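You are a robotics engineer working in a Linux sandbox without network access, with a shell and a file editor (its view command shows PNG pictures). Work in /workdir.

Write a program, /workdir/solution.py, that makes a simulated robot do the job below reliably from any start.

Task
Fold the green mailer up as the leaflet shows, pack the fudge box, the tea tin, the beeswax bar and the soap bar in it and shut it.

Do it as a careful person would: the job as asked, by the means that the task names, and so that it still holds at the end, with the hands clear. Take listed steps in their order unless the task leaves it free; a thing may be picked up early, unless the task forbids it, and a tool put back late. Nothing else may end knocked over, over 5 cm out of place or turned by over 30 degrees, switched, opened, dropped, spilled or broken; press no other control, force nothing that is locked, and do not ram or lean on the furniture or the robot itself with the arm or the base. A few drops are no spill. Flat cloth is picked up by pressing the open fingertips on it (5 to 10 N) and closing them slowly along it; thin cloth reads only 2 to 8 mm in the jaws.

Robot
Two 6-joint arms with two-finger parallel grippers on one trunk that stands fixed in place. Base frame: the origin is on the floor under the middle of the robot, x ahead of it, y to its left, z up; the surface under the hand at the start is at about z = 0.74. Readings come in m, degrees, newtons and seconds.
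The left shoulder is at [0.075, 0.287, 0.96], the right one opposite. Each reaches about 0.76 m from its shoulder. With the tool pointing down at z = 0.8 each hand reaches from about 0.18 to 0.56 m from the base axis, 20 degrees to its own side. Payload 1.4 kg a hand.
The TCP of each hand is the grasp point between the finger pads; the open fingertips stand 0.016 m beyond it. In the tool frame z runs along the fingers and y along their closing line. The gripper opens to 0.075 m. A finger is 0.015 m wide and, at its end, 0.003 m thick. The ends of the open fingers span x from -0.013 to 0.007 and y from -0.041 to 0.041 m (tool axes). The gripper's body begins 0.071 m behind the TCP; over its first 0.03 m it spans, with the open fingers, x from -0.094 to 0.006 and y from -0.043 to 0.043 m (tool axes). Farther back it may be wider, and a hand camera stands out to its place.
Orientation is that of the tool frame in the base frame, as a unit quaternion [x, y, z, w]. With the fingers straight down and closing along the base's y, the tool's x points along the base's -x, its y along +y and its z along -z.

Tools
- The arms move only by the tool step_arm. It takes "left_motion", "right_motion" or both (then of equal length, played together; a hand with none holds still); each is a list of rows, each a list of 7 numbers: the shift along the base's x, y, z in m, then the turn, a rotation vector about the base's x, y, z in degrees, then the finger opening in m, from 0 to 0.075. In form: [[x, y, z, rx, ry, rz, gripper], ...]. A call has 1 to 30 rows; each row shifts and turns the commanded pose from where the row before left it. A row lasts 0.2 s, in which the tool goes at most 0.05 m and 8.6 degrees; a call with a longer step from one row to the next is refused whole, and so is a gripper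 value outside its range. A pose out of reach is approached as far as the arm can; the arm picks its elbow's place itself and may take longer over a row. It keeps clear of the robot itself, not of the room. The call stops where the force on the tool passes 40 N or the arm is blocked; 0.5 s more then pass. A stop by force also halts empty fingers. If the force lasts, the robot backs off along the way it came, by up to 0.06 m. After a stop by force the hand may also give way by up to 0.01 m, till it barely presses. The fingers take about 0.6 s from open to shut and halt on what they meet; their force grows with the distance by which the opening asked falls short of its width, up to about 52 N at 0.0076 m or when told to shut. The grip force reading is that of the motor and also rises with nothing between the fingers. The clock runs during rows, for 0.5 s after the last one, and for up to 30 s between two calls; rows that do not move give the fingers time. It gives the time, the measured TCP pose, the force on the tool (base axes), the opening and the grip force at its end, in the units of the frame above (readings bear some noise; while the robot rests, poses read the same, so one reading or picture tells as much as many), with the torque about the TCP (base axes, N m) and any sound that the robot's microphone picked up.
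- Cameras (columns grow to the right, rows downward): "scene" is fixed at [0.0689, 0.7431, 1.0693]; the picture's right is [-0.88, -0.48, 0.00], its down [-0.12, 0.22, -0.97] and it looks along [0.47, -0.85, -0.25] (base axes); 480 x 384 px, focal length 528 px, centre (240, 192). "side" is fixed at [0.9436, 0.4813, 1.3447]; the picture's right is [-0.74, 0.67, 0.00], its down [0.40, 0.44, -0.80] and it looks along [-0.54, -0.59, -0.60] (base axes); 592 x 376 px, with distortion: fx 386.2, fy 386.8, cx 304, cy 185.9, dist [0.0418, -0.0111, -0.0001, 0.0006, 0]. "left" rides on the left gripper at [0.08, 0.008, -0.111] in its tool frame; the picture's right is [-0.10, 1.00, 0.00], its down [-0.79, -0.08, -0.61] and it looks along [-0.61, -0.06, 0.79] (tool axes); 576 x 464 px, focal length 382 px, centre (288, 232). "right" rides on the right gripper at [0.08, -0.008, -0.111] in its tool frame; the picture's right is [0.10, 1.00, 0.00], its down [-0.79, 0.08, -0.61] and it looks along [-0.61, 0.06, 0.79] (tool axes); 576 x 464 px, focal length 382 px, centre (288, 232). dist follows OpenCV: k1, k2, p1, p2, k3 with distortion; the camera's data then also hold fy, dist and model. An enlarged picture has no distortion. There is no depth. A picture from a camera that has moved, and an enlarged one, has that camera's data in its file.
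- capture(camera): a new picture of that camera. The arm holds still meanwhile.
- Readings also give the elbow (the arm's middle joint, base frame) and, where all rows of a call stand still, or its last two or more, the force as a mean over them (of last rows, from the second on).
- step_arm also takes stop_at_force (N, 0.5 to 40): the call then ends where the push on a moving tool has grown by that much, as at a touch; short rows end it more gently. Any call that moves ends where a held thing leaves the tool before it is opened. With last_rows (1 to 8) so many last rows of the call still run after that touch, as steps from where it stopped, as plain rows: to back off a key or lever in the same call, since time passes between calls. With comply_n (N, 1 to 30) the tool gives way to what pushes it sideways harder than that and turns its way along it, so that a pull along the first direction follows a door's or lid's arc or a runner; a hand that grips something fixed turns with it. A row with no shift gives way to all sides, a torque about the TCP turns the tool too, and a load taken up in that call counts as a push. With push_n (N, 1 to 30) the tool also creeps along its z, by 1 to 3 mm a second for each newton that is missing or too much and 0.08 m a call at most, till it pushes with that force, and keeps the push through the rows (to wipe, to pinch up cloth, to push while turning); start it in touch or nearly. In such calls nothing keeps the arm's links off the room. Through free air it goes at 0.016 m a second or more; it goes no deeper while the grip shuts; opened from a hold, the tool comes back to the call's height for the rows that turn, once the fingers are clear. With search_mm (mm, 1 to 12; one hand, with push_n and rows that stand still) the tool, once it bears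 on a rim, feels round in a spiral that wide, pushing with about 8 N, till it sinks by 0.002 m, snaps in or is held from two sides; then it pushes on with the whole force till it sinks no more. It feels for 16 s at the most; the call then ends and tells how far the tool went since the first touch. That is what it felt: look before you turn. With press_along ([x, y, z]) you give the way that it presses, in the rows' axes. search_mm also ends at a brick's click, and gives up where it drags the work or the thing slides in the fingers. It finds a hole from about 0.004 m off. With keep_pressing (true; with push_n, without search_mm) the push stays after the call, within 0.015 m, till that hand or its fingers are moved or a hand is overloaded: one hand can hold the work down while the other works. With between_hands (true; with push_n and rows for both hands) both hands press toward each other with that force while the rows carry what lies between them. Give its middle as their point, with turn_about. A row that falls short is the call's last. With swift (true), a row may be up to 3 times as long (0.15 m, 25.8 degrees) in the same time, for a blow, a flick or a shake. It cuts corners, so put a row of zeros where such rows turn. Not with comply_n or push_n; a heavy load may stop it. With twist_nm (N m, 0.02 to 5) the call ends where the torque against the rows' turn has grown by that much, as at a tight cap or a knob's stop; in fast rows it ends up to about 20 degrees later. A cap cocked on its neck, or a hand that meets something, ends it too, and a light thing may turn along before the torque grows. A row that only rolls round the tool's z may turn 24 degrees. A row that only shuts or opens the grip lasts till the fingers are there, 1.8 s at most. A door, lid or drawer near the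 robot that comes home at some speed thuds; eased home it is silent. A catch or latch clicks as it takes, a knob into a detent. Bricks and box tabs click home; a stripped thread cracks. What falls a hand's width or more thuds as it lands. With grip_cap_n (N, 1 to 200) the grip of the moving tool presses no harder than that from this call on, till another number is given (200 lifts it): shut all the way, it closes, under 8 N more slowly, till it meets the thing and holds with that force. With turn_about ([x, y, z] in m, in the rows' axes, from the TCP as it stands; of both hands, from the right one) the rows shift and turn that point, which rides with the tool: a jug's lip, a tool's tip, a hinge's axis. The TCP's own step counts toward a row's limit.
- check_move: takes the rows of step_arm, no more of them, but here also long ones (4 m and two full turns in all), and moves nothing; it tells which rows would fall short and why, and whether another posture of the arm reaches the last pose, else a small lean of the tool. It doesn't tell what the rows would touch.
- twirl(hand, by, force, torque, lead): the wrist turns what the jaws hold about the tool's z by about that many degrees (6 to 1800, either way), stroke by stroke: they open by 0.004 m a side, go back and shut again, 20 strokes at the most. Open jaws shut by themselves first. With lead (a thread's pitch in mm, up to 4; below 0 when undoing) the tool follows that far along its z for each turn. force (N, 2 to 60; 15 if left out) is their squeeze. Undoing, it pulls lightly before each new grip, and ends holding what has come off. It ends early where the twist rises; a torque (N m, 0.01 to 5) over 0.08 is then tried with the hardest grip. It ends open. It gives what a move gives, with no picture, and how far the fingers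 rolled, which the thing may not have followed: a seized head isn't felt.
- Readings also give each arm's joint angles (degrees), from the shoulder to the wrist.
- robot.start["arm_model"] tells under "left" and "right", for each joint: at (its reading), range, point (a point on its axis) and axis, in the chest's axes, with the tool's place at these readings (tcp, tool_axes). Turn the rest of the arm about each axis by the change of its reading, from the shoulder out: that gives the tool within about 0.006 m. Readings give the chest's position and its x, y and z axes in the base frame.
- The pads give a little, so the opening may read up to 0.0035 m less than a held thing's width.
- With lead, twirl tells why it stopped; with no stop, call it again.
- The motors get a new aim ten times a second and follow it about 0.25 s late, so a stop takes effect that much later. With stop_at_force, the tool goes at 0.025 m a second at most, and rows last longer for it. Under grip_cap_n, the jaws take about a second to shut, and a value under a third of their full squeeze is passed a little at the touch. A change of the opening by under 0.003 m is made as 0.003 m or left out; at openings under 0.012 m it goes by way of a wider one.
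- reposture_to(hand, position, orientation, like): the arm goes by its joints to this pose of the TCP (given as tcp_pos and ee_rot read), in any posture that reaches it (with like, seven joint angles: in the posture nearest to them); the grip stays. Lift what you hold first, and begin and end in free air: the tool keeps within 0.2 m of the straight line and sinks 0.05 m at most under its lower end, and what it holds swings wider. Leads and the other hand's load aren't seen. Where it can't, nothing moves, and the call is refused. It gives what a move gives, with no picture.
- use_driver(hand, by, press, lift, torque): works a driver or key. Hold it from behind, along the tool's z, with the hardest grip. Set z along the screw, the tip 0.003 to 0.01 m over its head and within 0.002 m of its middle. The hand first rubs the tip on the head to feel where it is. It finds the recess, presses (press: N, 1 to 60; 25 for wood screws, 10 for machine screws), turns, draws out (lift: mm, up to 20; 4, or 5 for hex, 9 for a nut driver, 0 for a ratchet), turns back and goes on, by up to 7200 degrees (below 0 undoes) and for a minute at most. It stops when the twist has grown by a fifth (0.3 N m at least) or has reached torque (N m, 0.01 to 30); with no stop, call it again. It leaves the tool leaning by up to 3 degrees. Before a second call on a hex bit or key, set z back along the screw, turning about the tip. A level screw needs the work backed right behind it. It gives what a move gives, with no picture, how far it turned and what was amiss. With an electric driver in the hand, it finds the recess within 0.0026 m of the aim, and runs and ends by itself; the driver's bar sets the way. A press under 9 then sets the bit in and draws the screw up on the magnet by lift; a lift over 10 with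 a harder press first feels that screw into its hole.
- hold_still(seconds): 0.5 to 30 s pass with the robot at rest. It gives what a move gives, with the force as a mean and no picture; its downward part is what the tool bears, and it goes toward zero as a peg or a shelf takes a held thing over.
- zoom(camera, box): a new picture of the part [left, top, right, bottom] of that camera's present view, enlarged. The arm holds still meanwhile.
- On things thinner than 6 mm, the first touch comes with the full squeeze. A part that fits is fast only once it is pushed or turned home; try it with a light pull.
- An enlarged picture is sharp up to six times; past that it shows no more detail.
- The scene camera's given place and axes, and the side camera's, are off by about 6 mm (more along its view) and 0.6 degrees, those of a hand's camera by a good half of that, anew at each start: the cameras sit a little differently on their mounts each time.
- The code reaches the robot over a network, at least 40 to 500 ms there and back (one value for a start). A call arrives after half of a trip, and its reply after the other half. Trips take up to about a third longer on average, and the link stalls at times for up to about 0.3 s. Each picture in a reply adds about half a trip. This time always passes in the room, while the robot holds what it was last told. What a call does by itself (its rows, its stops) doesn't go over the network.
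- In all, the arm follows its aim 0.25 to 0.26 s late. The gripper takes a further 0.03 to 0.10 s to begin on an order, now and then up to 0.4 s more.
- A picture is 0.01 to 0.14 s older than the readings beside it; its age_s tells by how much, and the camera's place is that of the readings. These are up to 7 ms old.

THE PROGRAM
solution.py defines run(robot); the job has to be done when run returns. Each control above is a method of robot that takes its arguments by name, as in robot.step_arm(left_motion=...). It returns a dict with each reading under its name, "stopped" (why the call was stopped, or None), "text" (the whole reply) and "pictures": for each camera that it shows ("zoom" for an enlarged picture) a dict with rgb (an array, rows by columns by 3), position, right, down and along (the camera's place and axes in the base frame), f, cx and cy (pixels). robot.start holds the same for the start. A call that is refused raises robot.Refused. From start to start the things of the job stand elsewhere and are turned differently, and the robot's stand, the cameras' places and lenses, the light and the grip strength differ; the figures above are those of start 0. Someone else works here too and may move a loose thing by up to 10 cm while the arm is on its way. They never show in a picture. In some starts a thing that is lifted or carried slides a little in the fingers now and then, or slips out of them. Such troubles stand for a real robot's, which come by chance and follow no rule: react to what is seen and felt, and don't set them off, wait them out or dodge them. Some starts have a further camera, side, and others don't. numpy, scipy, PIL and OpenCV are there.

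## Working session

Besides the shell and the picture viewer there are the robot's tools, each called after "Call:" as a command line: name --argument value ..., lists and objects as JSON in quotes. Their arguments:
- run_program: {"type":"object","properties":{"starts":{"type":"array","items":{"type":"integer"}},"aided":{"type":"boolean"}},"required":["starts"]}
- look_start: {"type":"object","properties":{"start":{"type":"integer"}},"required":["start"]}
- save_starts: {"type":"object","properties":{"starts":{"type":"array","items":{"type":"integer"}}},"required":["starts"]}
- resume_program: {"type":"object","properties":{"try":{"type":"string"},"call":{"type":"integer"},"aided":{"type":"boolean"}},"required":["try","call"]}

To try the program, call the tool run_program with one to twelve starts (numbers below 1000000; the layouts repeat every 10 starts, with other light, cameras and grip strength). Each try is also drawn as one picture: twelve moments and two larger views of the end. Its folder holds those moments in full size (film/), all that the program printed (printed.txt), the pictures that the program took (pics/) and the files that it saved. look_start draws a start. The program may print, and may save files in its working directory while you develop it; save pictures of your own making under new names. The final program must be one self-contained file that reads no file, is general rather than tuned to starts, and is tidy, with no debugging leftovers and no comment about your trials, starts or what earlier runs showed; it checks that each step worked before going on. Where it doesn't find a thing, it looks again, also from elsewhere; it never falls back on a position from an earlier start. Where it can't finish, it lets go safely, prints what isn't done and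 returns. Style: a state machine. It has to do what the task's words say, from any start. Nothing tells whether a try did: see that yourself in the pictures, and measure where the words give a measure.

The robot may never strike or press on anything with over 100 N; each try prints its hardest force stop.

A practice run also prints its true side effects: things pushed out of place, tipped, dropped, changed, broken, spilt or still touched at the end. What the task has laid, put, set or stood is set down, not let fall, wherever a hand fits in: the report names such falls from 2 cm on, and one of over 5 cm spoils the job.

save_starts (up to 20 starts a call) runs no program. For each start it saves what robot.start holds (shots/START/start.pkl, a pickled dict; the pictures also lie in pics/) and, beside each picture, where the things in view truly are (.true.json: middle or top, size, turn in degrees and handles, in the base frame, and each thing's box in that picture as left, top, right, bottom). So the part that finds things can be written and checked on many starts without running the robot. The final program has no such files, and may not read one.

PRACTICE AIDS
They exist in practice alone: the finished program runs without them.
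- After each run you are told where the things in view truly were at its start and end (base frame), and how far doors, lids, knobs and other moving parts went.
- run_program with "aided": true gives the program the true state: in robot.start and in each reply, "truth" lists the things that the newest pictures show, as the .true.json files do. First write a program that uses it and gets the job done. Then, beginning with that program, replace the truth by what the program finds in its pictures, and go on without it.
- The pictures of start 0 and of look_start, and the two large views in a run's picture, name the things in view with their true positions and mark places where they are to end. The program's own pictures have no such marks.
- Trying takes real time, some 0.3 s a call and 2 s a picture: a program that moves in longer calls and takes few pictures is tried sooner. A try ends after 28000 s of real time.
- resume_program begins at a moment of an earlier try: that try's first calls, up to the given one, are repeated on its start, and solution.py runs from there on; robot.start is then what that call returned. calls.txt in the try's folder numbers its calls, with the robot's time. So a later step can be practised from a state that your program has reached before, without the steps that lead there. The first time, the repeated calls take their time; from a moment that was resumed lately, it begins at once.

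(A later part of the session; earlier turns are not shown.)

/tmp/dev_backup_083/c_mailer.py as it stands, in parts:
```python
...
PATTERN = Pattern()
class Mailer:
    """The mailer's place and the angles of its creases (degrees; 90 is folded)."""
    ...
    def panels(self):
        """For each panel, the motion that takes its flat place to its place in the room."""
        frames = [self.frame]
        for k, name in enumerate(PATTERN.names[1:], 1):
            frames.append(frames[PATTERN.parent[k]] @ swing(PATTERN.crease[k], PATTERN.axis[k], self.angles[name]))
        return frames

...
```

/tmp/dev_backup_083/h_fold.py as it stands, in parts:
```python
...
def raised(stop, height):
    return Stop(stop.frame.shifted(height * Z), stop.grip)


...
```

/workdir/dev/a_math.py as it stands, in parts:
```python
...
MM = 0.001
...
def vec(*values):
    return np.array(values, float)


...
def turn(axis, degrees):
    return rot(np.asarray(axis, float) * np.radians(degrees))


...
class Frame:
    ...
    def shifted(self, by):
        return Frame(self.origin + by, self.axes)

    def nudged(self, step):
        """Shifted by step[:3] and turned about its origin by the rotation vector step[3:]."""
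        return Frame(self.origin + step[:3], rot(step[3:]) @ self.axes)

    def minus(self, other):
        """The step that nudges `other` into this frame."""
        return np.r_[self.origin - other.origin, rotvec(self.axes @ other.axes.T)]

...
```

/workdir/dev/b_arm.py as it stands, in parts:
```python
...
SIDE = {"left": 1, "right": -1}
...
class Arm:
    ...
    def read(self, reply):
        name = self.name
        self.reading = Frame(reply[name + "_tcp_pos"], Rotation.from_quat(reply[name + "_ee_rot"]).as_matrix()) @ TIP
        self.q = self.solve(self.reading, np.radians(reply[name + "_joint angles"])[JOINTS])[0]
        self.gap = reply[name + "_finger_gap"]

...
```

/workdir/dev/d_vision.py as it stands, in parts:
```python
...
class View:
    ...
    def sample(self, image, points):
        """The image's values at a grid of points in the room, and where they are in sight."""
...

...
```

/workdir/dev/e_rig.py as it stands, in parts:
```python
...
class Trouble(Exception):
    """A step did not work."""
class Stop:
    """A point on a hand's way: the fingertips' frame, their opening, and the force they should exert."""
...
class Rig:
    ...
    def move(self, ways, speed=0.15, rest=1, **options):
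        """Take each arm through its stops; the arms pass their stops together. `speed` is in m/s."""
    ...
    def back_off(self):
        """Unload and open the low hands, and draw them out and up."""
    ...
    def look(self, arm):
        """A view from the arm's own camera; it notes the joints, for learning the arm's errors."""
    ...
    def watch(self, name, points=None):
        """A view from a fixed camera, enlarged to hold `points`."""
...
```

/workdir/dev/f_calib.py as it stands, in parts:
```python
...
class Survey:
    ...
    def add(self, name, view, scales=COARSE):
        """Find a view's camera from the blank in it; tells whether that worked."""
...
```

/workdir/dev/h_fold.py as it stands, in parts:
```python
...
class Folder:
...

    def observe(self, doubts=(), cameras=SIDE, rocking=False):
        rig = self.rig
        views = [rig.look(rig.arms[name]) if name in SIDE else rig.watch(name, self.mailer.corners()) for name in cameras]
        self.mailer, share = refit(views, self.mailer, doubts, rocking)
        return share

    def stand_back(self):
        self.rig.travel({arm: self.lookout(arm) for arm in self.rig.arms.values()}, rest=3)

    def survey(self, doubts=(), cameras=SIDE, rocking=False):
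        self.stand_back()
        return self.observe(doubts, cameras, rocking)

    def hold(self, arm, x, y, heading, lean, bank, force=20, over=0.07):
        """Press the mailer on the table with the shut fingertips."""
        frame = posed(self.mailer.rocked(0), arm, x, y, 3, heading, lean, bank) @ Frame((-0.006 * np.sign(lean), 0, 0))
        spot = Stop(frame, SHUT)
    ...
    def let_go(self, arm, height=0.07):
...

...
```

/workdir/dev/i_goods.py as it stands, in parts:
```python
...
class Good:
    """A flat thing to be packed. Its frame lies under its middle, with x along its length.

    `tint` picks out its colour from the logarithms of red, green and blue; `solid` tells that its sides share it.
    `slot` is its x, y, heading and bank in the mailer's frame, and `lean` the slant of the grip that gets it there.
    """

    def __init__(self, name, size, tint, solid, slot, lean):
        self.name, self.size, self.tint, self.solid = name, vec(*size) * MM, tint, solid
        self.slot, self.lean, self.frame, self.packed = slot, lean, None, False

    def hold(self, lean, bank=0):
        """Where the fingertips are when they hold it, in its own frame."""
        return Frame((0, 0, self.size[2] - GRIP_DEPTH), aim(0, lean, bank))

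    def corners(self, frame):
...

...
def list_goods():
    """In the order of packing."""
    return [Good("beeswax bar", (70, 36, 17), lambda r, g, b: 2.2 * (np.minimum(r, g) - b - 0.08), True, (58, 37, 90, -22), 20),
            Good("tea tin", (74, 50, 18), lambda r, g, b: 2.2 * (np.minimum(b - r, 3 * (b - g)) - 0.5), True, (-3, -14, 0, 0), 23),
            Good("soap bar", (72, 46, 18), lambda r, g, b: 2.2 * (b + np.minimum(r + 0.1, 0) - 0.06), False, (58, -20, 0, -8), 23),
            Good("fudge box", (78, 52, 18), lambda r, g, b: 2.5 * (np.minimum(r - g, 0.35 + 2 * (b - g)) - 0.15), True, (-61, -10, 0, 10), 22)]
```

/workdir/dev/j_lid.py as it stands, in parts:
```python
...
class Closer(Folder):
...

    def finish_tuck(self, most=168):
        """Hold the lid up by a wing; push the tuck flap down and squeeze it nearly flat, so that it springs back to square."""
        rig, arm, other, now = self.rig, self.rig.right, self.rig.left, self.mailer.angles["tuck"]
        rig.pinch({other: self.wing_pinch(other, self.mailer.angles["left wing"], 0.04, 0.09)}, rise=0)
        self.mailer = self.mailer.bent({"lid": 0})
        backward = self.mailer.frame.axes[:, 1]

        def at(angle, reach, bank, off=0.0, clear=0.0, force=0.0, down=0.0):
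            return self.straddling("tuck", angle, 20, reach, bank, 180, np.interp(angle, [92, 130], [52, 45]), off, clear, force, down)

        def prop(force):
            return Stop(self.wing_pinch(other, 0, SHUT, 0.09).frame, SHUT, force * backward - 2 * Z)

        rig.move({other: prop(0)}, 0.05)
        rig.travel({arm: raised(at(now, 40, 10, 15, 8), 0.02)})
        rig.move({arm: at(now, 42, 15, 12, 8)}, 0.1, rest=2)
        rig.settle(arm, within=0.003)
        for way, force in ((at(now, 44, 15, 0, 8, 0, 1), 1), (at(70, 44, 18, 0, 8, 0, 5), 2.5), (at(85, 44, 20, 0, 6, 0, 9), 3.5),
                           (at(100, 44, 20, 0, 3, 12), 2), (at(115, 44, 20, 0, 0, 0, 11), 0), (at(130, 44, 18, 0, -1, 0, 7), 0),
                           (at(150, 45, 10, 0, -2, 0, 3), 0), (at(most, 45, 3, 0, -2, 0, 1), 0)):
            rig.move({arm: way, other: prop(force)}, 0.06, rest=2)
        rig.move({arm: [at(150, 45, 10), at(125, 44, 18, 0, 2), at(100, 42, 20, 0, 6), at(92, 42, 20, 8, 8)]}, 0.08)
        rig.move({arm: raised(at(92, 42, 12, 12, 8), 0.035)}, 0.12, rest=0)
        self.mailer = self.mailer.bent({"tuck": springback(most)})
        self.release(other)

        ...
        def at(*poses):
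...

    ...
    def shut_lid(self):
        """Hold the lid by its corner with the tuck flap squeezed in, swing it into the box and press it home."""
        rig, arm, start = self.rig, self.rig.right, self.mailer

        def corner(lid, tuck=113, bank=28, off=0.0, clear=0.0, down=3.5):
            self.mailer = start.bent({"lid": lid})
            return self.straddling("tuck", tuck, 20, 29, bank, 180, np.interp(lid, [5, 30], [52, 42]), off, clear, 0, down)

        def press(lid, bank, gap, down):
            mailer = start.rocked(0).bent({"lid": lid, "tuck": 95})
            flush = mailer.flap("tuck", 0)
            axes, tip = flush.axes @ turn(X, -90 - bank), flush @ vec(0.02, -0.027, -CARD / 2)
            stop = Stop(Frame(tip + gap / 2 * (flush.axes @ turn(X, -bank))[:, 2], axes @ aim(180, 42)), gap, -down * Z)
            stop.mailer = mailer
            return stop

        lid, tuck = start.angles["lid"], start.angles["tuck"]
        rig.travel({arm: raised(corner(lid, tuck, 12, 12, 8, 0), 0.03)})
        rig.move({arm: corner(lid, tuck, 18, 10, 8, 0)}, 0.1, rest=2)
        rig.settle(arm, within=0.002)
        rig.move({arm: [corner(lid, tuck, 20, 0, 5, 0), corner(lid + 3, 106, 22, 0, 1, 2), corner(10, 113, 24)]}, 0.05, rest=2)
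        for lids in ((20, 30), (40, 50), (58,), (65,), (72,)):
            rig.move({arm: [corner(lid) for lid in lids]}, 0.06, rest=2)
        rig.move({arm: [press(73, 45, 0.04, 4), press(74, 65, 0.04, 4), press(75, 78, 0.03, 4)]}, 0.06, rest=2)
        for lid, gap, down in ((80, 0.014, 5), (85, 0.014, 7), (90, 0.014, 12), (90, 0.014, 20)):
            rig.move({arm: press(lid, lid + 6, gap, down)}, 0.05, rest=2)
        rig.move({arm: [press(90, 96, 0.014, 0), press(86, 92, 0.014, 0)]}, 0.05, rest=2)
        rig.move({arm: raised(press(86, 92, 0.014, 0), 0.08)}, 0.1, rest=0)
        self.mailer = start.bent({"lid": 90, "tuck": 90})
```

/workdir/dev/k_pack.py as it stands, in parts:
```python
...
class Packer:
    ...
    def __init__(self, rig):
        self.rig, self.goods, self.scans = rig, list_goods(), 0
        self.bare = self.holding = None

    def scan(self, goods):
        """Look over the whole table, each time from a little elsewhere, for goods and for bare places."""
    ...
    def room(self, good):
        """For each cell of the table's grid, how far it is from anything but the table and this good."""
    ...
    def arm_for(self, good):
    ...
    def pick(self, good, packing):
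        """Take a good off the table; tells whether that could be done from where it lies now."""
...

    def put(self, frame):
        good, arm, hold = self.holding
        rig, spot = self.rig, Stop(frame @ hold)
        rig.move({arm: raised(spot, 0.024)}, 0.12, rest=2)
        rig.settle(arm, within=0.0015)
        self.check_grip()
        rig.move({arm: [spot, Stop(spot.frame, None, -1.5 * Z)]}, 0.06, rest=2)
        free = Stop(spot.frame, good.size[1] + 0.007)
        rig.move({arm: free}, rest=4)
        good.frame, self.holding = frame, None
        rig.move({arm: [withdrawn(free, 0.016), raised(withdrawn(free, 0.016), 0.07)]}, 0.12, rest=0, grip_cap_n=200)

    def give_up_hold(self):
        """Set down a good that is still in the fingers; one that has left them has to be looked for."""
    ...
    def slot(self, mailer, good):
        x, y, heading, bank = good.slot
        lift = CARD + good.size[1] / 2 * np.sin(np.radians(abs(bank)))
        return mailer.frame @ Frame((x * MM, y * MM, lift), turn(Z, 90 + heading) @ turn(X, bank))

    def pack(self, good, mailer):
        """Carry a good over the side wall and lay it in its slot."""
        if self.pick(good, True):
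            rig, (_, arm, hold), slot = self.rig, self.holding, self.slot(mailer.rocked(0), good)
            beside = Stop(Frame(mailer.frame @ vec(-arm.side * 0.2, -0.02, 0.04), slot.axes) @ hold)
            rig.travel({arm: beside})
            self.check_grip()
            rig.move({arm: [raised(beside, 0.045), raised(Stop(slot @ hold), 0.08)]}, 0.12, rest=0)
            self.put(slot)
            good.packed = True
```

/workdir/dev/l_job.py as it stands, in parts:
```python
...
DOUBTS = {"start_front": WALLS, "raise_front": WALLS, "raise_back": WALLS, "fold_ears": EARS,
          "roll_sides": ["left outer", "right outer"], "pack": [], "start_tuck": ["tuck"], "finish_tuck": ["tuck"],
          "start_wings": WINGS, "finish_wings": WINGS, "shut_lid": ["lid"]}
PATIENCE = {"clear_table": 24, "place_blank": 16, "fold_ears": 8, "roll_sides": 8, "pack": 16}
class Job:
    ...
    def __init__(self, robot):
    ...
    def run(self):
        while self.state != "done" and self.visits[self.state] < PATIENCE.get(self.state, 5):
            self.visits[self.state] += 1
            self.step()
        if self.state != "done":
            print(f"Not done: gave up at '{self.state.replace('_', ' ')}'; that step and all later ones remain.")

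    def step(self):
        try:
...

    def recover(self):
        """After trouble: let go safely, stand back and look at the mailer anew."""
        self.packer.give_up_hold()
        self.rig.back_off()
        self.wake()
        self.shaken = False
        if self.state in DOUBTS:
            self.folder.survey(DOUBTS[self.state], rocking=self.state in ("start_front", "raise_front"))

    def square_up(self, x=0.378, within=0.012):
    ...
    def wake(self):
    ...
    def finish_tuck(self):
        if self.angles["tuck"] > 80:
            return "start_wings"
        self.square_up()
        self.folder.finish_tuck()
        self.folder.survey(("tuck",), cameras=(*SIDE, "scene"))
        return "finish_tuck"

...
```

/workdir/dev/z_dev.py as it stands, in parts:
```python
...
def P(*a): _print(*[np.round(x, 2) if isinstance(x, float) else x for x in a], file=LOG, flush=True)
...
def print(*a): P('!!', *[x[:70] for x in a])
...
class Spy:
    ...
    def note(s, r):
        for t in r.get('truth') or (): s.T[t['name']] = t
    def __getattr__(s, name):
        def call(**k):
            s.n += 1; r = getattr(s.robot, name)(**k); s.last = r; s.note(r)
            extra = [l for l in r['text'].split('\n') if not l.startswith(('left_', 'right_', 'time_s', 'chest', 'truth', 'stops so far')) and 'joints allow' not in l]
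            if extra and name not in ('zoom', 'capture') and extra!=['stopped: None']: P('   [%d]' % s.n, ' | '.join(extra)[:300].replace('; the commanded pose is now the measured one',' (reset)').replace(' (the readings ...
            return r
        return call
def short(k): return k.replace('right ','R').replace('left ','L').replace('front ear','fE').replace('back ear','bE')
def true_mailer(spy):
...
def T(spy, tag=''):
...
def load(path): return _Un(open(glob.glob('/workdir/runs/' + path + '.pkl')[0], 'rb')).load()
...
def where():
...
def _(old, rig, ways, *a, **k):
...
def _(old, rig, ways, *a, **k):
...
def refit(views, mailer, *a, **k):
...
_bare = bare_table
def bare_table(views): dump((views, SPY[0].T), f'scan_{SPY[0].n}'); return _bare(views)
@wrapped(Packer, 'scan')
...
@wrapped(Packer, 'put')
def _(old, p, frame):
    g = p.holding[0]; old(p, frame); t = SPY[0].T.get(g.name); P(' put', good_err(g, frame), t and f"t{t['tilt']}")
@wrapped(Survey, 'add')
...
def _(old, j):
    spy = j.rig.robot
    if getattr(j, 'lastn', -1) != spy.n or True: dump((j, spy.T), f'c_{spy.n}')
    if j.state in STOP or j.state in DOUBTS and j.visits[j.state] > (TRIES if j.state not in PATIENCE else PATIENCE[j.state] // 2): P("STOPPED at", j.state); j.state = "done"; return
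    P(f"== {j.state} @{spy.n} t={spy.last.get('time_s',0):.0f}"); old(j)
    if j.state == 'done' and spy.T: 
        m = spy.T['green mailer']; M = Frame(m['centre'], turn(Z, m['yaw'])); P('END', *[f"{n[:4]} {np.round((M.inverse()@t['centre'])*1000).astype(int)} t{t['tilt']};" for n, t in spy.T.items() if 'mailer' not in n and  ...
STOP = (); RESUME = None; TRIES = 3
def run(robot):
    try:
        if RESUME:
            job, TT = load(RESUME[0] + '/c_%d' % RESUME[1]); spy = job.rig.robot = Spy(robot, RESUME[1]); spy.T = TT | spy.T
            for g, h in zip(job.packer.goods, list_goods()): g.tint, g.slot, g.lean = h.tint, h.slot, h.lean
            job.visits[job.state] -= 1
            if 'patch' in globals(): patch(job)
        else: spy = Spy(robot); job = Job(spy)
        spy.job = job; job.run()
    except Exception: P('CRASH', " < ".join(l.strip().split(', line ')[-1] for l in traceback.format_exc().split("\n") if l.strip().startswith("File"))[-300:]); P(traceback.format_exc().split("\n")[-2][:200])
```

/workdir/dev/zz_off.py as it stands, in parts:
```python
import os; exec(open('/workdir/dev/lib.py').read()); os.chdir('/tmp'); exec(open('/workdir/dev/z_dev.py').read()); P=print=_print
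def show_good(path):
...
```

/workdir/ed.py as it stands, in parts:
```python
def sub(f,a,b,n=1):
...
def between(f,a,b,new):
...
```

```bash
cd /workdir; python3 - <<'E'
from ed import *
sub('j_lid.py','def finish_tuck(self, most=168):','def finish_tuck(self, most):')
between('j_lid.py','        for way, force in ((at(now, 44','            rig.move({arm: way, other: prop','''        for way, force in ((at(now, 44, 15, 0, 8, 0, 1), 1), (at(max(now, 70), 44, 18, 0, 8, 0, 3), 1.5), (at(85, 44, 20, 0, 6, 0, 4.5), 2),
                           (at(100, 44, 20, 0, 3, 0, 5), 1), (at(115, 44, 20, 0, 1, 0, 5), 0), (at(130, 44, 18, 0, 0, 0, 4), 0),
                           (at(most, 45, 8, 0, 0, 0, 2), 0)):
''')
sub('j_lid.py','rig.move({arm: [at(150, 45, 10), at(125, 44, 18, 0, 2), at(100, 42, 20, 0, 6), at(92, 42, 20, 8, 8)]}, 0.08)','rig.move({arm: [at(125, 44, 18, 0, 2), at(100, 42, 20, 0, 6), at(85, 42, 20, 8, 8)]}, 0.08)')
sub('j_lid.py','raised(at(92, 42, 12, 12, 8), 0.035)','raised(at(85, 42, 12, 12, 8), 0.035)')
sub('l_job.py','self.folder.finish_tuck()','self.folder.finish_tuck(min(146 + 7 * self.visits["finish_tuck"], 170))')
sub('j_lid.py','clear=0.0, down=3.5):','clear=0.0, down=2.5):')
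between('j_lid.py','        rig.move({arm: [corner(lid, tuck, 20, 0, 5, 0)','        rig.move({arm: [press(73','''        rig.move({arm: [corner(lid, tuck, 20, 0, 5, 0), corner(lid + 3, 106, 22, 0, 1, 2), corner(lid + 8, 113, 24)]}, 0.05, rest=2)
        for angles in ((20, 30), (40, 50), (58,), (65,), (71,)):
            if angles[0] > lid + 8:
                rig.move({arm: [corner(angle) for angle in angles]}, 0.06, rest=2)
''')
sub('i_goods.py','(-3, -14, 0, 0), 23)','(-3, -2, 0, 0), 27)')
sub('i_goods.py','(-61, -10, 0, 10), 22)','(-61, -1, 0, 10), 27)')
sub('i_goods.py','(58, -20, 0, -8), 23)','(58, -22, 0, -8), 23, 11)')
sub('i_goods.py','def __init__(self, name, size, tint, solid, slot, lean):','def __init__(self, name, size, tint, solid, slot, lean, slide=0):')
sub('i_goods.py','self.slot, self.lean, self.frame, self.packed = slot, lean, None, False','self.slot, self.lean, self.slide, self.frame, self.packed = slot, lean, slide * MM, None, False')
sub('i_goods.py','''that gets it there.
''','''that gets it there.
    From there it is slid toward the lid by `slide`, which leaves the tuck flap room.
''')
sub('k_pack.py','def put(self, frame):','def put(self, frame, slide=0.0):')
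sub('k_pack.py','''        free = Stop(spot.frame, good.size[1] + 0.007)
''','''        if np.any(slide):
            frame, spot = frame.shifted(slide), Stop(spot.frame.shifted(slide))
            rig.move({arm: spot}, 0.04, rest=2)
        free = Stop(spot.frame, good.size[1] + 0.007)
''')
sub('k_pack.py','''        x, y, heading, bank = good.slot
''','''        x, y, heading, bank = good.slot * vec(self.hand, 1, self.hand, self.hand)
''')
sub('k_pack.py','''        self.bare = self.holding = None
''','''        self.bare = self.holding = None
        self.hand = 1
''')
sub('k_pack.py','''        if self.pick(good, True):
            rig, (_, arm, hold), slot''','''        if good is self.goods[0]:
            self.hand = -self.arm_for(good).side
        if self.pick(good, True):
            rig, (_, arm, hold), slot''')
sub('k_pack.py','''            self.put(slot)
''','''            self.put(slot, good.slide * mailer.frame.axes[:, 1])
''')
sub('d_vision.py','''def bare_table(views):''','''def search_mailer(views, mailer):
    """The mailer, folded as it is, at the nearby place where the views show green rather than wood within its outline."""
    inner = np.c_[PATTERN.edge - 0.004 * PATTERN.outward, np.zeros(len(PATTERN.edge))]
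    points = np.concatenate([frame @ inner[PATTERN.owner == k][::8] for k, frame in enumerate(mailer.panels())]) - mailer.frame.origin
    shifts = np.stack(np.meshgrid(*[np.linspace(-0.13, 0.13, 27)] * 2, 0), -1).reshape(-1, 3)
    votes = [np.float32(np.where(view.green > 8, 0.3, -1.0 * view.wood)) for view in views]
    best = (-np.inf, None)
    for yaw in range(-48, 49, 6):
        places = (mailer.frame.origin + shifts)[:, None] + points @ turn(Z, yaw).T
        scores = sum(np.prod(view.sample(vote, places), axis=0).sum(1) for view, vote in zip(views, votes))
        if scores.max() > best[0]:
            best = (scores.max(), mailer.frame.nudged(np.r_[shifts[scores.argmax()], 0, 0, np.radians(yaw)]))
    return Mailer(best[1], mailer.angles)


def bare_table(views):''')
between('h_fold.py','    def observe(self','    def stand_back','''    def observe(self, doubts=(), cameras=SIDE, rocking=False):
        """Bring the mailer's state up to date from new pictures; where they do not fit, search for it round about."""
        rig = self.rig
        views = [rig.look(rig.arms[name]) if name in SIDE else rig.watch(name, self.mailer.corners()) for name in cameras]
        frames = [view.frame for view in views]
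        found = refit(views, self.mailer, doubts, rocking)
        if found[1] < 0.42:
            for view, frame in zip(views, frames):
                view.frame = frame
            elsewhere = search_mailer(views + [rig.watch(name) for name in rig.fixed], self.mailer)
            found = max(found, refit(views, elsewhere, doubts, rocking), key=lambda result: result[1])
        if found[1] < 0.2:
            raise Trouble("the mailer is not to be made out")
        self.mailer = found[0]

''')
sub('h_fold.py','        return self.observe(doubts, cameras, rocking)','        self.observe(doubts, cameras, rocking)')
sub('l_job.py','''        if self.state != "done":
            print(''','''        if self.state != "done":
            with suppress(Trouble, self.rig.robot.Refused):
                self.let_go()
            print(''')
sub('l_job.py','''    def recover(self):
        """After trouble: let go safely, stand back and look at the mailer anew."""
        self.packer.give_up_hold()
        self.rig.back_off()
        self.wake()
        self.shaken = False
        if self.state in DOUBTS:
            self.folder.survey(DOUBTS[self.state], rocking=self.state in ("start_front", "raise_front"))
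''','''    def let_go(self):
        self.packer.give_up_hold()
        self.rig.back_off()
        self.wake()

    def recover(self):
        """After trouble: let go safely, stand back and look at the mailer anew."""
        self.let_go()
        if self.state in DOUBTS:
            self.folder.observe(DOUBTS[self.state], (*SIDE, "scene"), rocking=self.state in ("start_front", "raise_front"))
        self.shaken = False
''')
sub('z_dev.py','''def _(old, p, frame):
    g = p.holding[0]; old(p, frame);''','''def _(old, p, frame, slide=0.):
    g = p.holding[0]; old(p, frame, slide); frame = frame.shifted(slide);''')
sub('z_dev.py','''        for t in r.get('truth') or (): s.T[t['name']] = t
''','''        for t in r.get('truth') or ():
            o = s.T.get(t['name']); s.T[t['name']] = t
            if o and s.job and 'now' not in t and 'centre' in t and 'inside' not in t['name']:
                d = np.linalg.norm(vec(*t['centre']) - o['centre']); h = s.job.packer.holding
                f = sys._getframe(); names = set()
                while f: names.add(f.f_code.co_name); f = f.f_back
                own = names & ({'shove', 'lift_front', 'fold_front', 'overfold', 'raise_side', 'square_up'} if 'mailer' in t['name'] else {'draw_in', 'put', 'square_up'})
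                if d > 0.018 and not own and not (h and h[0].name == t['name']) and not any(g.packed and g.name == t['name'] for g in s.job.packer.goods): P(f"   [{s.n}] JUMP {t['name']} {d*1000:.0f} {t['yaw']-o['yaw']:.0f}", *(names & {'travel','hover','pinch','hold','tour','scan','release'}))
''')
sub('z_dev.py',"g.tint, g.slot, g.lean = h.tint, h.slot, h.lean","g.tint, g.slot, g.lean, g.slide = h.tint, h.slot, h.lean, h.slide\n            job.packer.__dict__.setdefault('hand', 1)")
sub('z_dev.py','''    if j.state in STOP or j.state in DOUBTS and j.visits[j.state] > (TRIES if j.state not in PATIENCE else PATIENCE[j.state] // 2):''','''    if j.state in STOP or j.state in DOUBTS and j.visits[j.state] > (TRIES if j.state not in PATIENCE else PATIENCE[j.state] * 3 // 4):''')
sub('z_dev.py','''    P(f"== {j.state} @{spy.n} t={spy.last.get('time_s',0):.0f}"); old(j)''','''    if getattr(j, 'lastn', -1) != spy.n: P(f"== {j.state} @{spy.n}")
    j.lastn = spy.n; st = j.state; old(j)
    if j.state != st: j.lastn = -1''')
E
cat > /tmp/t5.py <<'E'
exec(open('/workdir/dev/zz_off.py').read())
for p in ('089*/v_260','089*/v_401','091*/v_505','092*/v_595'):
    views,m,a,k,A=load(p); t0=time.time()
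    for v in views: v.hidden=v.hidden
    g=Mailer(m.frame.nudged(np.r_[.07,-.06,0,0,0,.3]),m.angles); s=search_mailer(views,g); print(p,(s.frame.minus(m.frame)*[1000,1000,0,0,0,57]).round(),time.time()-t0)
E
python3 /tmp/t5.py; cd dev; sh build.sh "STOP=(); TRIES=3"
```

```text
089*/v_260 [10.  0.  0.  0.  0. -1.] 0.5455725193023682
089*/v_401 [40. -0.  0.  0.  0. -7.] 0.49899959564208984
091*/v_505 [130.  10.   0.   0.   0.  29.] 0.5390973091125488
092*/v_595 [ 0. -0.  0.  0. -0. -1.] 0.5284397602081299
```

```bash
cd /workdir; sed -i "s/for p in .*/for p in ('091*\/v_526','092*\/v_553','092*\/v_615','088*\/v_178'):/" /tmp/t5.py; python3 /tmp/t5.py
```

```text
091*/v_526 [10.  0.  0. -0.  0. -1.] 0.6862325668334961
092*/v_553 [ 0. 10.  0. -0.  0. -7.] 0.7360281944274902
092*/v_615 [10. 10.  0.  0. -0. -1.] 0.8302392959594727
088*/v_178 [ 10. -20.   0.   0.   0.  -1.] 0.4600353240966797
```

Call:
run_program --starts '[30,31,32,33]' --aided true

```text
start 30: the program ran to its end; ended at 228 s after 130 calls; force stops 0; side effects: none; picture: runs/093_start30/film.png
truly, at the start (base frame, m): green mailer middle [0.453, 0.0, 0.741], turned -147.0 degrees; fudge box middle [0.4, 0.282, 0.749], turned -10.0 degrees; green mailer inside top [0.455, -0.003, 0.743], turned -147.0 degrees; tea tin middle [0.587, 0.245, 0.749], turned 179.0 degrees; beeswax bar middle [0.386, -0.454, 0.748], turned -100.0 degrees; soap bar middle [0.293, -0.324, 0.749], turned 179.0 degrees; green mailer right front ear middle [0.287, 0.007, 0.741], turned to -0.0 degrees (shut 90.0, open 0.0); green mailer right wall top middle [0.306, -0.095, 0.741], turned to 0.0 degrees (shut 90.0, open 0.0); green mailer right inner wall middle [0.278, -0.114, 0.741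], turned to 0.0 degrees (shut 90.0, open 0.0); green mailer right outer wall middle [0.335, -0.076, 0.741], turned to 0.0 degrees (shut 90.0, open 0.0); green mailer front wall middle [0.399, 0.082, 0.741], turned to 0.0 degrees (shut 90.0, open 0.0); green mailer right back ear middle [0.393, -0.154, 0.741], turned to 0.0 degrees (shut 90.0, open 0.0); green mailer right lid wing middle [0.459, -0.23, 0.741], turned to 0.0 degrees (shut 90.0, open 0.0); green mailer back wall middle [0.506, -0.082, 0.741], turned to -0.0 degrees (shut 90.0, open 0.0); green mailer left front ear middle [0.512, 0.155, 0.741], turned to -0.0 degrees (shut 90.0, open 0.0); green mailer lid middle [0.559, -0.162, 0.741], turned to 0.0 degrees (shut 90.0, open 0.0)
truly, at the end (base frame, m): green mailer middle [0.453, 0.0, 0.741], turned -147.0 degrees; fudge box middle [0.4, 0.282, 0.749], turned -10.0 degrees; green mailer inside top [0.455, -0.003, 0.743], turned -147.0 degrees; tea tin middle [0.587, 0.245, 0.749], turned 179.0 degrees; beeswax bar middle [0.386, -0.454, 0.748], turned -100.0 degrees; soap bar middle [0.293, -0.324, 0.749], turned 179.0 degrees; green mailer right lid wing middle [0.459, -0.23, 0.741], turned to 0.0 degrees (shut 90.0, open 0.0); green mailer right back ear middle [0.393, -0.154, 0.741], turned to 0.0 degrees (shut 90.0, open 0.0); green mailer right inner wall middle [0.278, -0.114, 0.741], turned to 0.0 degrees (shut 90.0, open 0.0); green mailer right wall top middle [0.306, -0.095, 0.741], turned to 0.0 degrees (shut 90.0, open 0.0); green mailer front wall middle [0.399, 0.082, 0.741], turned to 0.0 degrees (shut 90.0, open 0.0); green mailer right outer wall middle [0.335, -0.076, 0.741], turned to 0.0 degrees (shut 90.0, open 0.0); green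 mailer left front ear middle [0.512, 0.155, 0.741], turned to -0.0 degrees (shut 90.0, open 0.0); green mailer lid middle [0.559, -0.162, 0.741], turned to 0.0 degrees (shut 90.0, open 0.0); green mailer right front ear middle [0.287, 0.007, 0.741], turned to -0.0 degrees (shut 90.0, open 0.0); green mailer back wall middle [0.506, -0.082, 0.741], turned to -0.0 degrees (shut 90.0, open 0.0)
truly, parts that move: green mailer right front ear turns from 90 (shut) to 0 (open) degrees: -0 at the start, -0 to -0 on the way, -0 at the end; green mailer right wall top turns from 90 (shut) to 0 (open) degrees: 0 at the start, 0 to 0 on the way, 0 at the end; green mailer right inner wall turns from 90 (shut) to 0 (open) degrees: 0 at the start, 0 to 0 on the way, 0 at the end; green mailer right outer wall turns from 90 (shut) to 0 (open) degrees: 0 at the start, 0 to 0 on the way, 0 at the end; green mailer front wall turns from 90 (shut) to 0 (open) degrees: 0 at the start, 0 to 0 on the way, 0 at the end; green mailer right back ear turns from 90 (shut) to 0 (open) degrees: 0 at the start, 0 to 0 on the way, 0 at the end; green mailer right lid wing turns from 90 (shut) to 0 (open) degrees: 0 at the start, 0 to 0 on the way, 0 at the end; green mailer back wall turns from 90 (shut) to 0 (open) degrees: -0 at the start, -0 to -0 on the way, -0 at the end

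start 31: the program ran to its end; ended at 1179 s after 639 calls; force stops 0; side effects: none; picture: runs/093_start31/film.png
truly, at the start (base frame, m): green mailer middle [0.408, 0.135, 0.741], turned -72.0 degrees; fudge box middle [0.324, 0.438, 0.749], turned 4.0 degrees; green mailer inside top [0.412, 0.136, 0.743], turned -72.0 degrees; tea tin middle [0.621, 0.458, 0.749], turned -130.0 degrees; beeswax bar middle [0.415, -0.176, 0.748], turned -4.0 degrees; soap bar middle [0.662, -0.045, 0.749], turned 76.0 degrees; green mailer right front ear middle [0.358, -0.023, 0.741], turned to -0.0 degrees (shut 90.0, open 0.0); green mailer front wall middle [0.315, 0.105, 0.741], turned to 0.0 degrees (shut 90.0, open 0.0); green mailer left front ear middle [0.274, 0.233, 0.741], turned to -0.0 degrees (shut 90.0, open 0.0); green mailer left outer wall middle [0.365, 0.268, 0.741], turned to 0.0 degrees (shut 90.0, open 0.0); green mailer left wall top middle [0.354, 0.301, 0.741], turned to 0.0 degrees (shut 90.0, open 0.0); green mailer left inner wall middle [0.343, 0.334, 0.741], turned to 0.0 degrees (shut 90.0, open 0.0); green mailer right outer wall middle [0.451, 0.002, 0.741], turned to 0.0 degrees (shut 90.0, open 0.0); green mailer right wall top middle [0.462, -0.031, 0.741], turned to 0.0 degrees (shut 90.0, open 0.0); green mailer left back ear middle [0.458, 0.293, 0.741], turned to 0.0 degrees (shut 90.0, open 0.0); green mailer right inner wall middle [0.473, -0.064, 0.741], turned to 0.0 degrees (shut 90.0, open 0.0)
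truly, at the end (base frame, m): green mailer middle [0.386, -0.002, 0.741], turned -90.0 degrees; fudge box middle [0.382, 0.053, 0.752], turned 1.0 degrees; green mailer inside top [0.39, -0.002, 0.743], turned -90.0 degrees; tea tin middle [0.377, -0.002, 0.752], turned 179.0 degrees; beeswax bar middle [0.426, -0.064, 0.751], turned 90.0 degrees; soap bar middle [0.367, -0.058, 0.752], turned 0.0 degrees; green mailer right wall top middle [0.386, -0.107, 0.805], turned to 79.2 degrees (shut 90.0, open 0.0); green mailer left wall top middle [0.387, 0.103, 0.805], turned to 80.3 degrees (shut 90.0, open 0.0); green mailer right front ear middle [0.349, -0.107, 0.772], turned to 89.6 degrees (shut 90.0, open 0.0); green mailer right lid wing middle [0.383, -0.1, 0.785], turned to 88.9 degrees (shut 90.0, open 0.0); green mailer right outer wall middle [0.386, -0.111, 0.773], turned to 89.7 degrees (shut 90.0, open 0.0); green mailer left front ear middle [0.35, 0.103, 0.772], turned to 89.6 degrees (shut 90.0, open 0.0); green mailer left lid wing middle [0.385, 0.095, 0.785], turned to 88.9 degrees (shut 90.0, open 0.0); green mailer right inner wall middle [0.386, -0.103, 0.775], turned to 100.0 degrees (shut 90.0, open 0.0); green mailer left outer wall middle [0.387, 0.106, 0.773], turned to 89.6 degrees (shut 90.0, open 0.0); green mailer left inner wall middle [0.387, 0.099, 0.775], turned to 99.0 degrees (shut 90.0, open 0.0)
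truly, parts that move: green mailer right front ear turns from 90 (shut) to 0 (open) degrees: -0 at the start, -36.1 to 154.1 on the way, 89.6 at the end; green mailer front wall turns from 90 (shut) to 0 (open) degrees: 0 at the start, 0 to 136.4 on the way, 89.2 at the end; green mailer left front ear turns from 90 (shut) to 0 (open) degrees: -0 at the start, -36.7 to 155 on the way, 89.6 at the end; green mailer left outer wall turns from 90 (shut) to 0 (open) degrees: 0 at the start, 0 to 90.4 on the way, 89.6 at the end; green mailer left wall top turns from 90 (shut) to 0 (open) degrees: 0 at the start, -0.1 to 98.1 on the way, 80.3 at the end; green mailer left inner wall turns from 90 (shut) to 0 (open) degrees: 0 at the start, 0 to 107.4 on the way, 99 at the end; green mailer right outer wall turns from 90 (shut) to 0 (open) degrees: 0 at the start, 0 to 90.4 on the way, 89.7 at the end; green mailer right wall top turns from 90 (shut) to 0 (open) degrees: 0 at the start, 0 to 89.1 on the way, 79.2 at the end

start 32: the program ran to its end; ended at 581 s after 419 calls; force stops 0; side effects: none; picture: runs/093_start32/film.png
truly, at the start (base frame, m): green mailer middle [0.363, 0.098, 0.741], turned -114.0 degrees; fudge box middle [0.329, 0.464, 0.749], turned -102.0 degrees; green mailer inside top [0.367, 0.096, 0.743], turned -114.0 degrees; tea tin middle [0.615, 0.343, 0.749], turned 96.0 degrees; beeswax bar middle [0.424, -0.227, 0.748], turned 122.0 degrees; soap bar middle [0.52, -0.263, 0.749], turned 48.0 degrees; green mailer right wall top middle [0.291, -0.061, 0.741], turned to 0.0 degrees (shut 90.0, open 0.0); green mailer right inner wall middle [0.277, -0.093, 0.741], turned to 0.0 degrees (shut 90.0, open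 0.0); green mailer left front ear middle [0.331, 0.261, 0.741], turned to -0.0 degrees (shut 90.0, open 0.0); green mailer right outer wall middle [0.305, -0.03, 0.741], turned to 0.0 degrees (shut 90.0, open 0.0); green mailer right front ear middle [0.219, 0.015, 0.741], turned to -0.0 degrees (shut 90.0, open 0.0); green mailer left outer wall middle [0.421, 0.225, 0.741], turned to 0.0 degrees (shut 90.0, open 0.0); green mailer front wall middle [0.274, 0.138, 0.741], turned to 0.0 degrees (shut 90.0, open 0.0); green mailer left wall top middle [0.436, 0.257, 0.741], turned to 0.0 degrees (shut 90.0, open 0.0); green mailer right back ear middle [0.396, -0.065, 0.741], turned to 0.0 degrees (shut 90.0, open 0.0); green mailer left inner wall middle [0.45, 0.288, 0.741], turned to 0.0 degrees (shut 90.0, open 0.0)
truly, at the end (base frame, m): green mailer middle [0.363, 0.098, 0.741], turned -114.0 degrees; fudge box middle [0.329, 0.464, 0.749], turned -102.0 degrees; green mailer inside top [0.367, 0.096, 0.743], turned -114.0 degrees; tea tin middle [0.615, 0.343, 0.749], turned 96.0 degrees; beeswax bar middle [0.424, -0.227, 0.748], turned 122.0 degrees; soap bar middle [0.52, -0.263, 0.749], turned 48.0 degrees; green mailer left front ear middle [0.331, 0.261, 0.741], turned to -0.0 degrees (shut 90.0, open 0.0); green mailer left outer wall middle [0.421, 0.225, 0.741], turned to 0.0 degrees (shut 90.0, open 0.0); green mailer left wall top middle [0.436, 0.257, 0.741], turned to 0.0 degrees (shut 90.0, open 0.0); green mailer left inner wall middle [0.45, 0.288, 0.741], turned to 0.0 degrees (shut 90.0, open 0.0); green mailer front wall middle [0.274, 0.138, 0.741], turned to 0.0 degrees (shut 90.0, open 0.0); green mailer left back ear middle [0.507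, 0.181, 0.741], turned to 0.0 degrees (shut 90.0, open 0.0); green mailer right inner wall middle [0.277, -0.093, 0.741], turned to 0.0 degrees (shut 90.0, open 0.0); green mailer right wall top middle [0.291, -0.061, 0.741], turned to 0.0 degrees (shut 90.0, open 0.0); green mailer right back ear middle [0.396, -0.065, 0.741], turned to 0.0 degrees (shut 90.0, open 0.0); green mailer back wall middle [0.453, 0.057, 0.741], turned to -0.0 degrees (shut 90.0, open 0.0)
truly, parts that move: green mailer right wall top turns from 90 (shut) to 0 (open) degrees: 0 at the start, 0 to 0 on the way, 0 at the end; green mailer right inner wall turns from 90 (shut) to 0 (open) degrees: 0 at the start, 0 to 0 on the way, 0 at the end; green mailer left front ear turns from 90 (shut) to 0 (open) degrees: -0 at the start, -0 to -0 on the way, -0 at the end; green mailer right outer wall turns from 90 (shut) to 0 (open) degrees: 0 at the start, 0 to 0 on the way, 0 at the end; green mailer right front ear turns from 90 (shut) to 0 (open) degrees: -0 at the start, -0 to -0 on the way, -0 at the end; green mailer left outer wall turns from 90 (shut) to 0 (open) degrees: 0 at the start, 0 to 0 on the way, 0 at the end; green mailer front wall turns from 90 (shut) to 0 (open) degrees: 0 at the start, 0 to 0 on the way, 0 at the end; green mailer left wall top turns from 90 (shut) to 0 (open) degrees: 0 at the start, 0 to 0 on the way, 0 at the end

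start 33: the program ran to its end; ended at 418 s after 277 calls; force stops 0; side effects: gift mailer right back ear is still touched; gift mailer left back ear is still touched; picture: runs/093_start33/film.png
truly, at the start (base frame, m): green mailer middle [0.398, 0.118, 0.741], turned -80.0 degrees; fudge box middle [0.351, 0.486, 0.749], turned 34.0 degrees; green mailer inside top [0.401, 0.118, 0.743], turned -80.0 degrees; tea tin middle [0.515, 0.473, 0.749], turned 60.0 degrees; beeswax bar middle [0.484, -0.254, 0.748], turned 49.0 degrees; soap bar middle [0.577, -0.142, 0.749], turned 143.0 degrees; green mailer left front ear middle [0.279, 0.234, 0.741], turned to -0.0 degrees (shut 90.0, open 0.0); green mailer left wall top middle [0.368, 0.29, 0.741], turned to 0.0 degrees (shut 90.0, open 0.0); green mailer left inner wall middle [0.362, 0.324, 0.741], turned to 0.0 degrees (shut 90.0, open 0.0); green mailer left outer wall middle [0.374, 0.256, 0.741], turned to 0.0 degrees (shut 90.0, open 0.0); green mailer front wall middle [0.301, 0.101, 0.741], turned to 0.0 degrees (shut 90.0, open 0.0); green mailer left back ear middle [0.47, 0.267, 0.741], turned to 0.0 degrees (shut 90.0, open 0.0); green mailer back wall middle [0.494, 0.134, 0.741], turned to -0.0 degrees (shut 90.0, open 0.0); green mailer left lid wing middle [0.57, 0.27, 0.741], turned to 0.0 degrees (shut 90.0, open 0.0); green mailer right front ear middle [0.325, -0.031, 0.741], turned to -0.0 degrees (shut 90.0, open 0.0); green mailer right outer wall middle [0.421, -0.02, 0.741], turned to 0.0 degrees (shut 90.0, open 0.0)
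truly, at the end (base frame, m): green mailer middle [0.347, -0.006, 0.745], turned -90.0 degrees; fudge box middle [0.351, 0.486, 0.749], turned 34.0 degrees; green mailer inside top [0.351, -0.006, 0.747], turned -90.0 degrees; tea tin middle [0.515, 0.473, 0.749], turned 60.0 degrees; beeswax bar middle [0.343, -0.425, 0.748], turned -23.0 degrees; soap bar middle [0.457, -0.422, 0.749], turned 164.0 degrees; green mailer right back ear middle [0.391, -0.14, 0.77], turned to -12.0 degrees (shut 90.0, open 0.0); green mailer left back ear middle [0.392, 0.128, 0.77], turned to -12.4 degrees (shut 90.0, open 0.0); green mailer right wall top middle [0.346, -0.181, 0.746], turned to 0.1 degrees (shut 90.0, open 0.0); green mailer left wall top middle [0.348, 0.169, 0.746], turned to 0.2 degrees (shut 90.0, open 0.0); green mailer right outer wall middle [0.346, -0.146, 0.745], turned to 0.7 degrees (shut 90.0, open 0.0); green mailer left outer wall middle [0.348, 0.134, 0.745], turned to 0.6 degrees (shut 90.0, open 0.0); green mailer left inner wall middle [0.348, 0.203, 0.746], turned to 0.0 degrees (shut 90.0, open 0.0); green mailer right inner wall middle [0.346, -0.215, 0.746], turned to 0.0 degrees (shut 90.0, open 0.0); green mailer right lid wing middle [0.305, -0.126, 0.82], turned to 0.0 degrees (shut 90.0, open 0.0); green mailer left lid wing middle [0.306, 0.115, 0.82], turned to 0.2 degrees (shut 90.0, open 0.0)
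truly, parts that move: green mailer left front ear turns from 90 (shut) to 0 (open) degrees: -0 at the start, -35.7 to 2.7 on the way, -5.4 at the end; green mailer left wall top turns from 90 (shut) to 0 (open) degrees: 0 at the start, 0 to 0.2 on the way, 0.2 at the end; green mailer left inner wall turns from 90 (shut) to 0 (open) degrees: 0 at the start, 0 to 0 on the way, 0 at the end; green mailer left outer wall turns from 90 (shut) to 0 (open) degrees: 0 at the start, 0 to 1.8 on the way, 0.6 at the end; green mailer front wall turns from 90 (shut) to 0 (open) degrees: 0 at the start, 0 to 133.8 on the way, 83.2 at the end; green mailer left back ear turns from 90 (shut) to 0 (open) degrees: 0 at the start, -15.5 to 67.5 on the way, -12.4 at the end; green mailer back wall turns from 90 (shut) to 0 (open) degrees: -0 at the start, -0 to 64.9 on the way, 22.6 at the end; green mailer left lid wing turns from 90 (shut) to 0 (open) degrees: 0 at the start, 0 to 0.2 on the way, 0.2 at the end
```

```bash
cd /workdir; cat > lb <<'E'
#!/bin/sh
# very brief log: states, troubles, jumps
for d in $(ls -d /workdir/runs/$1*); do echo "# $(basename $d)"; grep -v '^  \[[0-9]*\] \.\|stops so far\|^ see\|^ loc\|^ put\|^ tour\|blank [0-9]\|click, click' $d/log.txt | sed 's/  */ /g; s/^== //; s/ @/@/' | cut -c1-${2:-130} | awk '{ if ($0 ~ /^[a-z_]*@[0-9]*$/) { split($0,a,"@"); if (a[1]==last) printf ",%s", a[2]; else printf " %s", $0; last=a[1]; nl=1 } else { if (nl) print ""; print; nl=0; last="" } } END {print ""}'; done
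E
chmod +x lb; ./lb 093
```

```text
# 093_start30
 wake@0 calibrate@3
 [7] blank [439 10] -147 | 453 0 741 -147.0 
 calibrate@36 find_goods@36
 scan bees [ 378 -446] 80 e[-8 8] 0; tea [583 255] -1 e[-4 10] -0; soap [ 285 -315] -1 e[-8 9] 0; fudg [395 292] -11 e[-5 10] -1;
 find_goods@53 clear_table@53
!! clear table: there is no free place for the soap bar
!! clear table: there is no free place for the soap bar
 clear_table@61
!! clear table: there is no free place for the soap bar
 clear_table@64
!! clear table: there is no free place for the soap bar
 clear_table@67
!! clear table: there is no free place for the soap bar
 clear_table@70
!! clear table: there is no free place for the soap bar
 clear_table@73
!! clear table: there is no free place for the soap bar
 clear_table@76
!! clear table: there is no free place for the soap bar
 clear_table@79
!! clear table: there is no free place for the soap bar
 clear_table@82
!! clear table: there is no free place for the soap bar
 clear_table@85
!! clear table: there is no free place for the soap bar
 clear_table@88
!! clear table: there is no free place for the soap bar
 clear_table@91
!! clear table: there is no free place for the soap bar
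 clear_table@94
!! clear table: there is no free place for the soap bar
 clear_table@97
!! clear table: there is no free place for the soap bar
 clear_table@100
!! clear table: there is no free place for the soap bar
 clear_table@103
!! clear table: there is no free place for the soap bar
 clear_table@106
!! clear table: there is no free place for the soap bar
 clear_table@109
!! clear table: there is no free place for the soap bar
 clear_table@112
!! clear table: there is no free place for the soap bar
 clear_table@115
!! clear table: there is no free place for the soap bar
 clear_table@118
!! clear table: there is no free place for the soap bar
 clear_table@121
!! clear table: there is no free place for the soap bar
 clear_table@124
!! clear table: there is no free place for the soap bar
!! Not done: gave up at 'clear table'; that step and all later ones remai

# 093_start31
 wake@0 calibrate@3
 [7] blank [413 138] -71 | 408 135 741 -72.0 
 calibrate@26
 [30] blank [411 136] -72 | 408 135 741 -72.0 
 calibrate@48 find_goods@48
 scan bees [ 420 -176] -4 e[5 0] 0; tea [623 462] 51 e[2 4] 1; soap [664 -44] 77 e[2 1] 1; fudg [326 441] 5 e[2 3] 1;
 find_goods@63 clear_table@63,76
 [86] stopped in row 5 (right hand): the held thing left the tool (reset) [-0.6, -0.1, -0.6] [-1.0, 0.2, 0.2]
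!! clear table: the beeswax bar is not in the fingers
 clear_table@89
 scan bees [ 421 -249] -7 e[4 0] 2;
 clear_table@113,127,147,155,171 place_blank@171
 [176] blank [408 138] -73 | 405 136 742 -73.0 
 place_blank@181
 [185] blank [411 112] -72 | 407 111 742 -73.0 
 place_blank@188
 [192] blank [387 123] -81 | 384 122 742 -82.0 
 place_blank@196
 [200] blank [390 10] -91 | 386 9 742 -91.0 
 recalibrate@200 start_front@223
 [243] stopped in row 5 (right hand): the held thing left the tool (reset) [0.0, -0.2, 0.5] [-0.4, -0.8, 0.1]
 start_front@258 raise_front@258,274 raise_back@274,300 fold_ears@300,326,353 roll_sides@353,400,422,448 pack@448,459,477,498,519,540 start_tuck@540,560 finish_tuck@560,583 start_wings@583,599 finish_wings@599,614 shut_lid@614,639
END fudg [-55 -4 11] t0; tea [ 0 -9 11] t0; bees [62 40 10] t0; soap [ 56 -19 11] t0; leaf [-184 503 132] t0; {'RfE': 90, 'front':

# 093_start32
 wake@0 calibrate@3
 [7] blank [361 111] -114 | 363 98 741 -114.0 
 calibrate@37 find_goods@37
 scan bees [ 427 -219] -57 e[3 8] 1; tea [618 359] -84 e[ 3 16] 0; soap [ 523 -253] 48 e[ 3 10] -0; fudg [329 483] 78 e[ 0 19] 0;
 find_goods@53 clear_table@53
!! clear table: the beeswax bar is not where it was
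 clear_table@56
 scan bees [ 426 -217] -58 e[ 2 10] 0;
 clear_table@81
!! clear table: the beeswax bar is not where it was
 clear_table@84
 scan bees [ 427 -215] -58 e[ 3 12] 0;
 clear_table@112
!! clear table: the beeswax bar is not where it was
 clear_table@115
 scan bees [ 427 -219] -56 e[3 8] 2;
 clear_table@142
!! clear table: the beeswax bar is not where it was
 clear_table@145
 scan bees [ 425 -217] -58 e[ 1 10] 0;
 clear_table@170
!! clear table: the beeswax bar is not where it was
 clear_table@173
 scan bees [ 426 -215] -58 e[ 2 12] -0;
 clear_table@201
!! clear table: the beeswax bar is not where it was
 clear_table@205
 scan bees [ 426 -216] -58 e[ 2 11] 0;
 clear_table@234
!! clear table: the beeswax bar is not where it was
 clear_table@237
 scan bees [ 425 -216] -58 e[ 1 11] 0;
 clear_table@261
!! clear table: the beeswax bar is not where it was
 clear_table@264
 scan bees [ 427 -215] -58 e[ 3 12] -0;
 clear_table@290
!! clear table: the beeswax bar is not where it was
 clear_table@293
 scan bees [ 426 -216] -58 e[ 2 11] -0;
 clear_table@319
!! clear table: the beeswax bar is not where it was
 clear_table@323
 scan bees [ 426 -216] -58 e[ 2 11] 0;
 clear_table@349
!! clear table: the beeswax bar is not where it was
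 clear_table@352
 scan bees [ 427 -215] -58 e[ 3 12] -0;
 clear_table@377
!! clear table: the beeswax bar is not where it was
 clear_table@381
 scan bees [ 427 -219] -58 e[3 8] -0;
!! Not done: gave up at 'clear table'; that step and all later ones remai

# 093_start33
 wake@0 calibrate@3
 [7] blank [402 120] -80 | 398 118 741 -80.0 
 calibrate@31 find_goods@31
 scan bees [ 498 -249] 49 e[14 5] 0; tea [524 483] 61 e[ 9 10] 1; soap [ 590 -139] -38 e[13 3] -1; fudg [356 495] 35 e[5 9] 1;
 find_goods@46 clear_table@46
 [48] JUMP beeswax bar 84 -6 hover
 clear_table@50,66,86 place_blank@86
 [91] blank [406 124] -80 | 398 118 741 -80.0 
 place_blank@96
 [100] blank [396 126] -84 | 388 121 742 -84.0 
 place_blank@106
 [112] blank [398 123] -86 | 391 118 742 -86.0 
 place_blank@116
 [122] blank [394 16] -94 | 385 10 742 -94.0 
 place_blank@130
 [136] blank [393 -3] -92 | 385 -8 742 -92.0 
 recalibrate@136 start_front@166,200 raise_front@200,217 raise_back@217
!! raise back: something is in the way of a hand
 raise_back@226
 [228] stopped in row 7 (left hand): the arm was blocked (reset) [-13.3, 1.5, -4.1] [-0.2, -0.7, -0.1]
!! raise back: something is in the way of a hand
 raise_back@246
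 [248] stopped in row 7 (left hand): the arm was blocked (reset) [-10.8, 1.2, -3.2] [0.4, -0.4, 0.2]
 [277] stopped in row 4 (right hand): the arm was blocked (reset) [0.5, 0.1, 2.3] [-0.5, 0.0, 5.3]
!! raise back: the arm stopped short: stopped in row 4 (right hand): the 
STOPPED at raise_back
```

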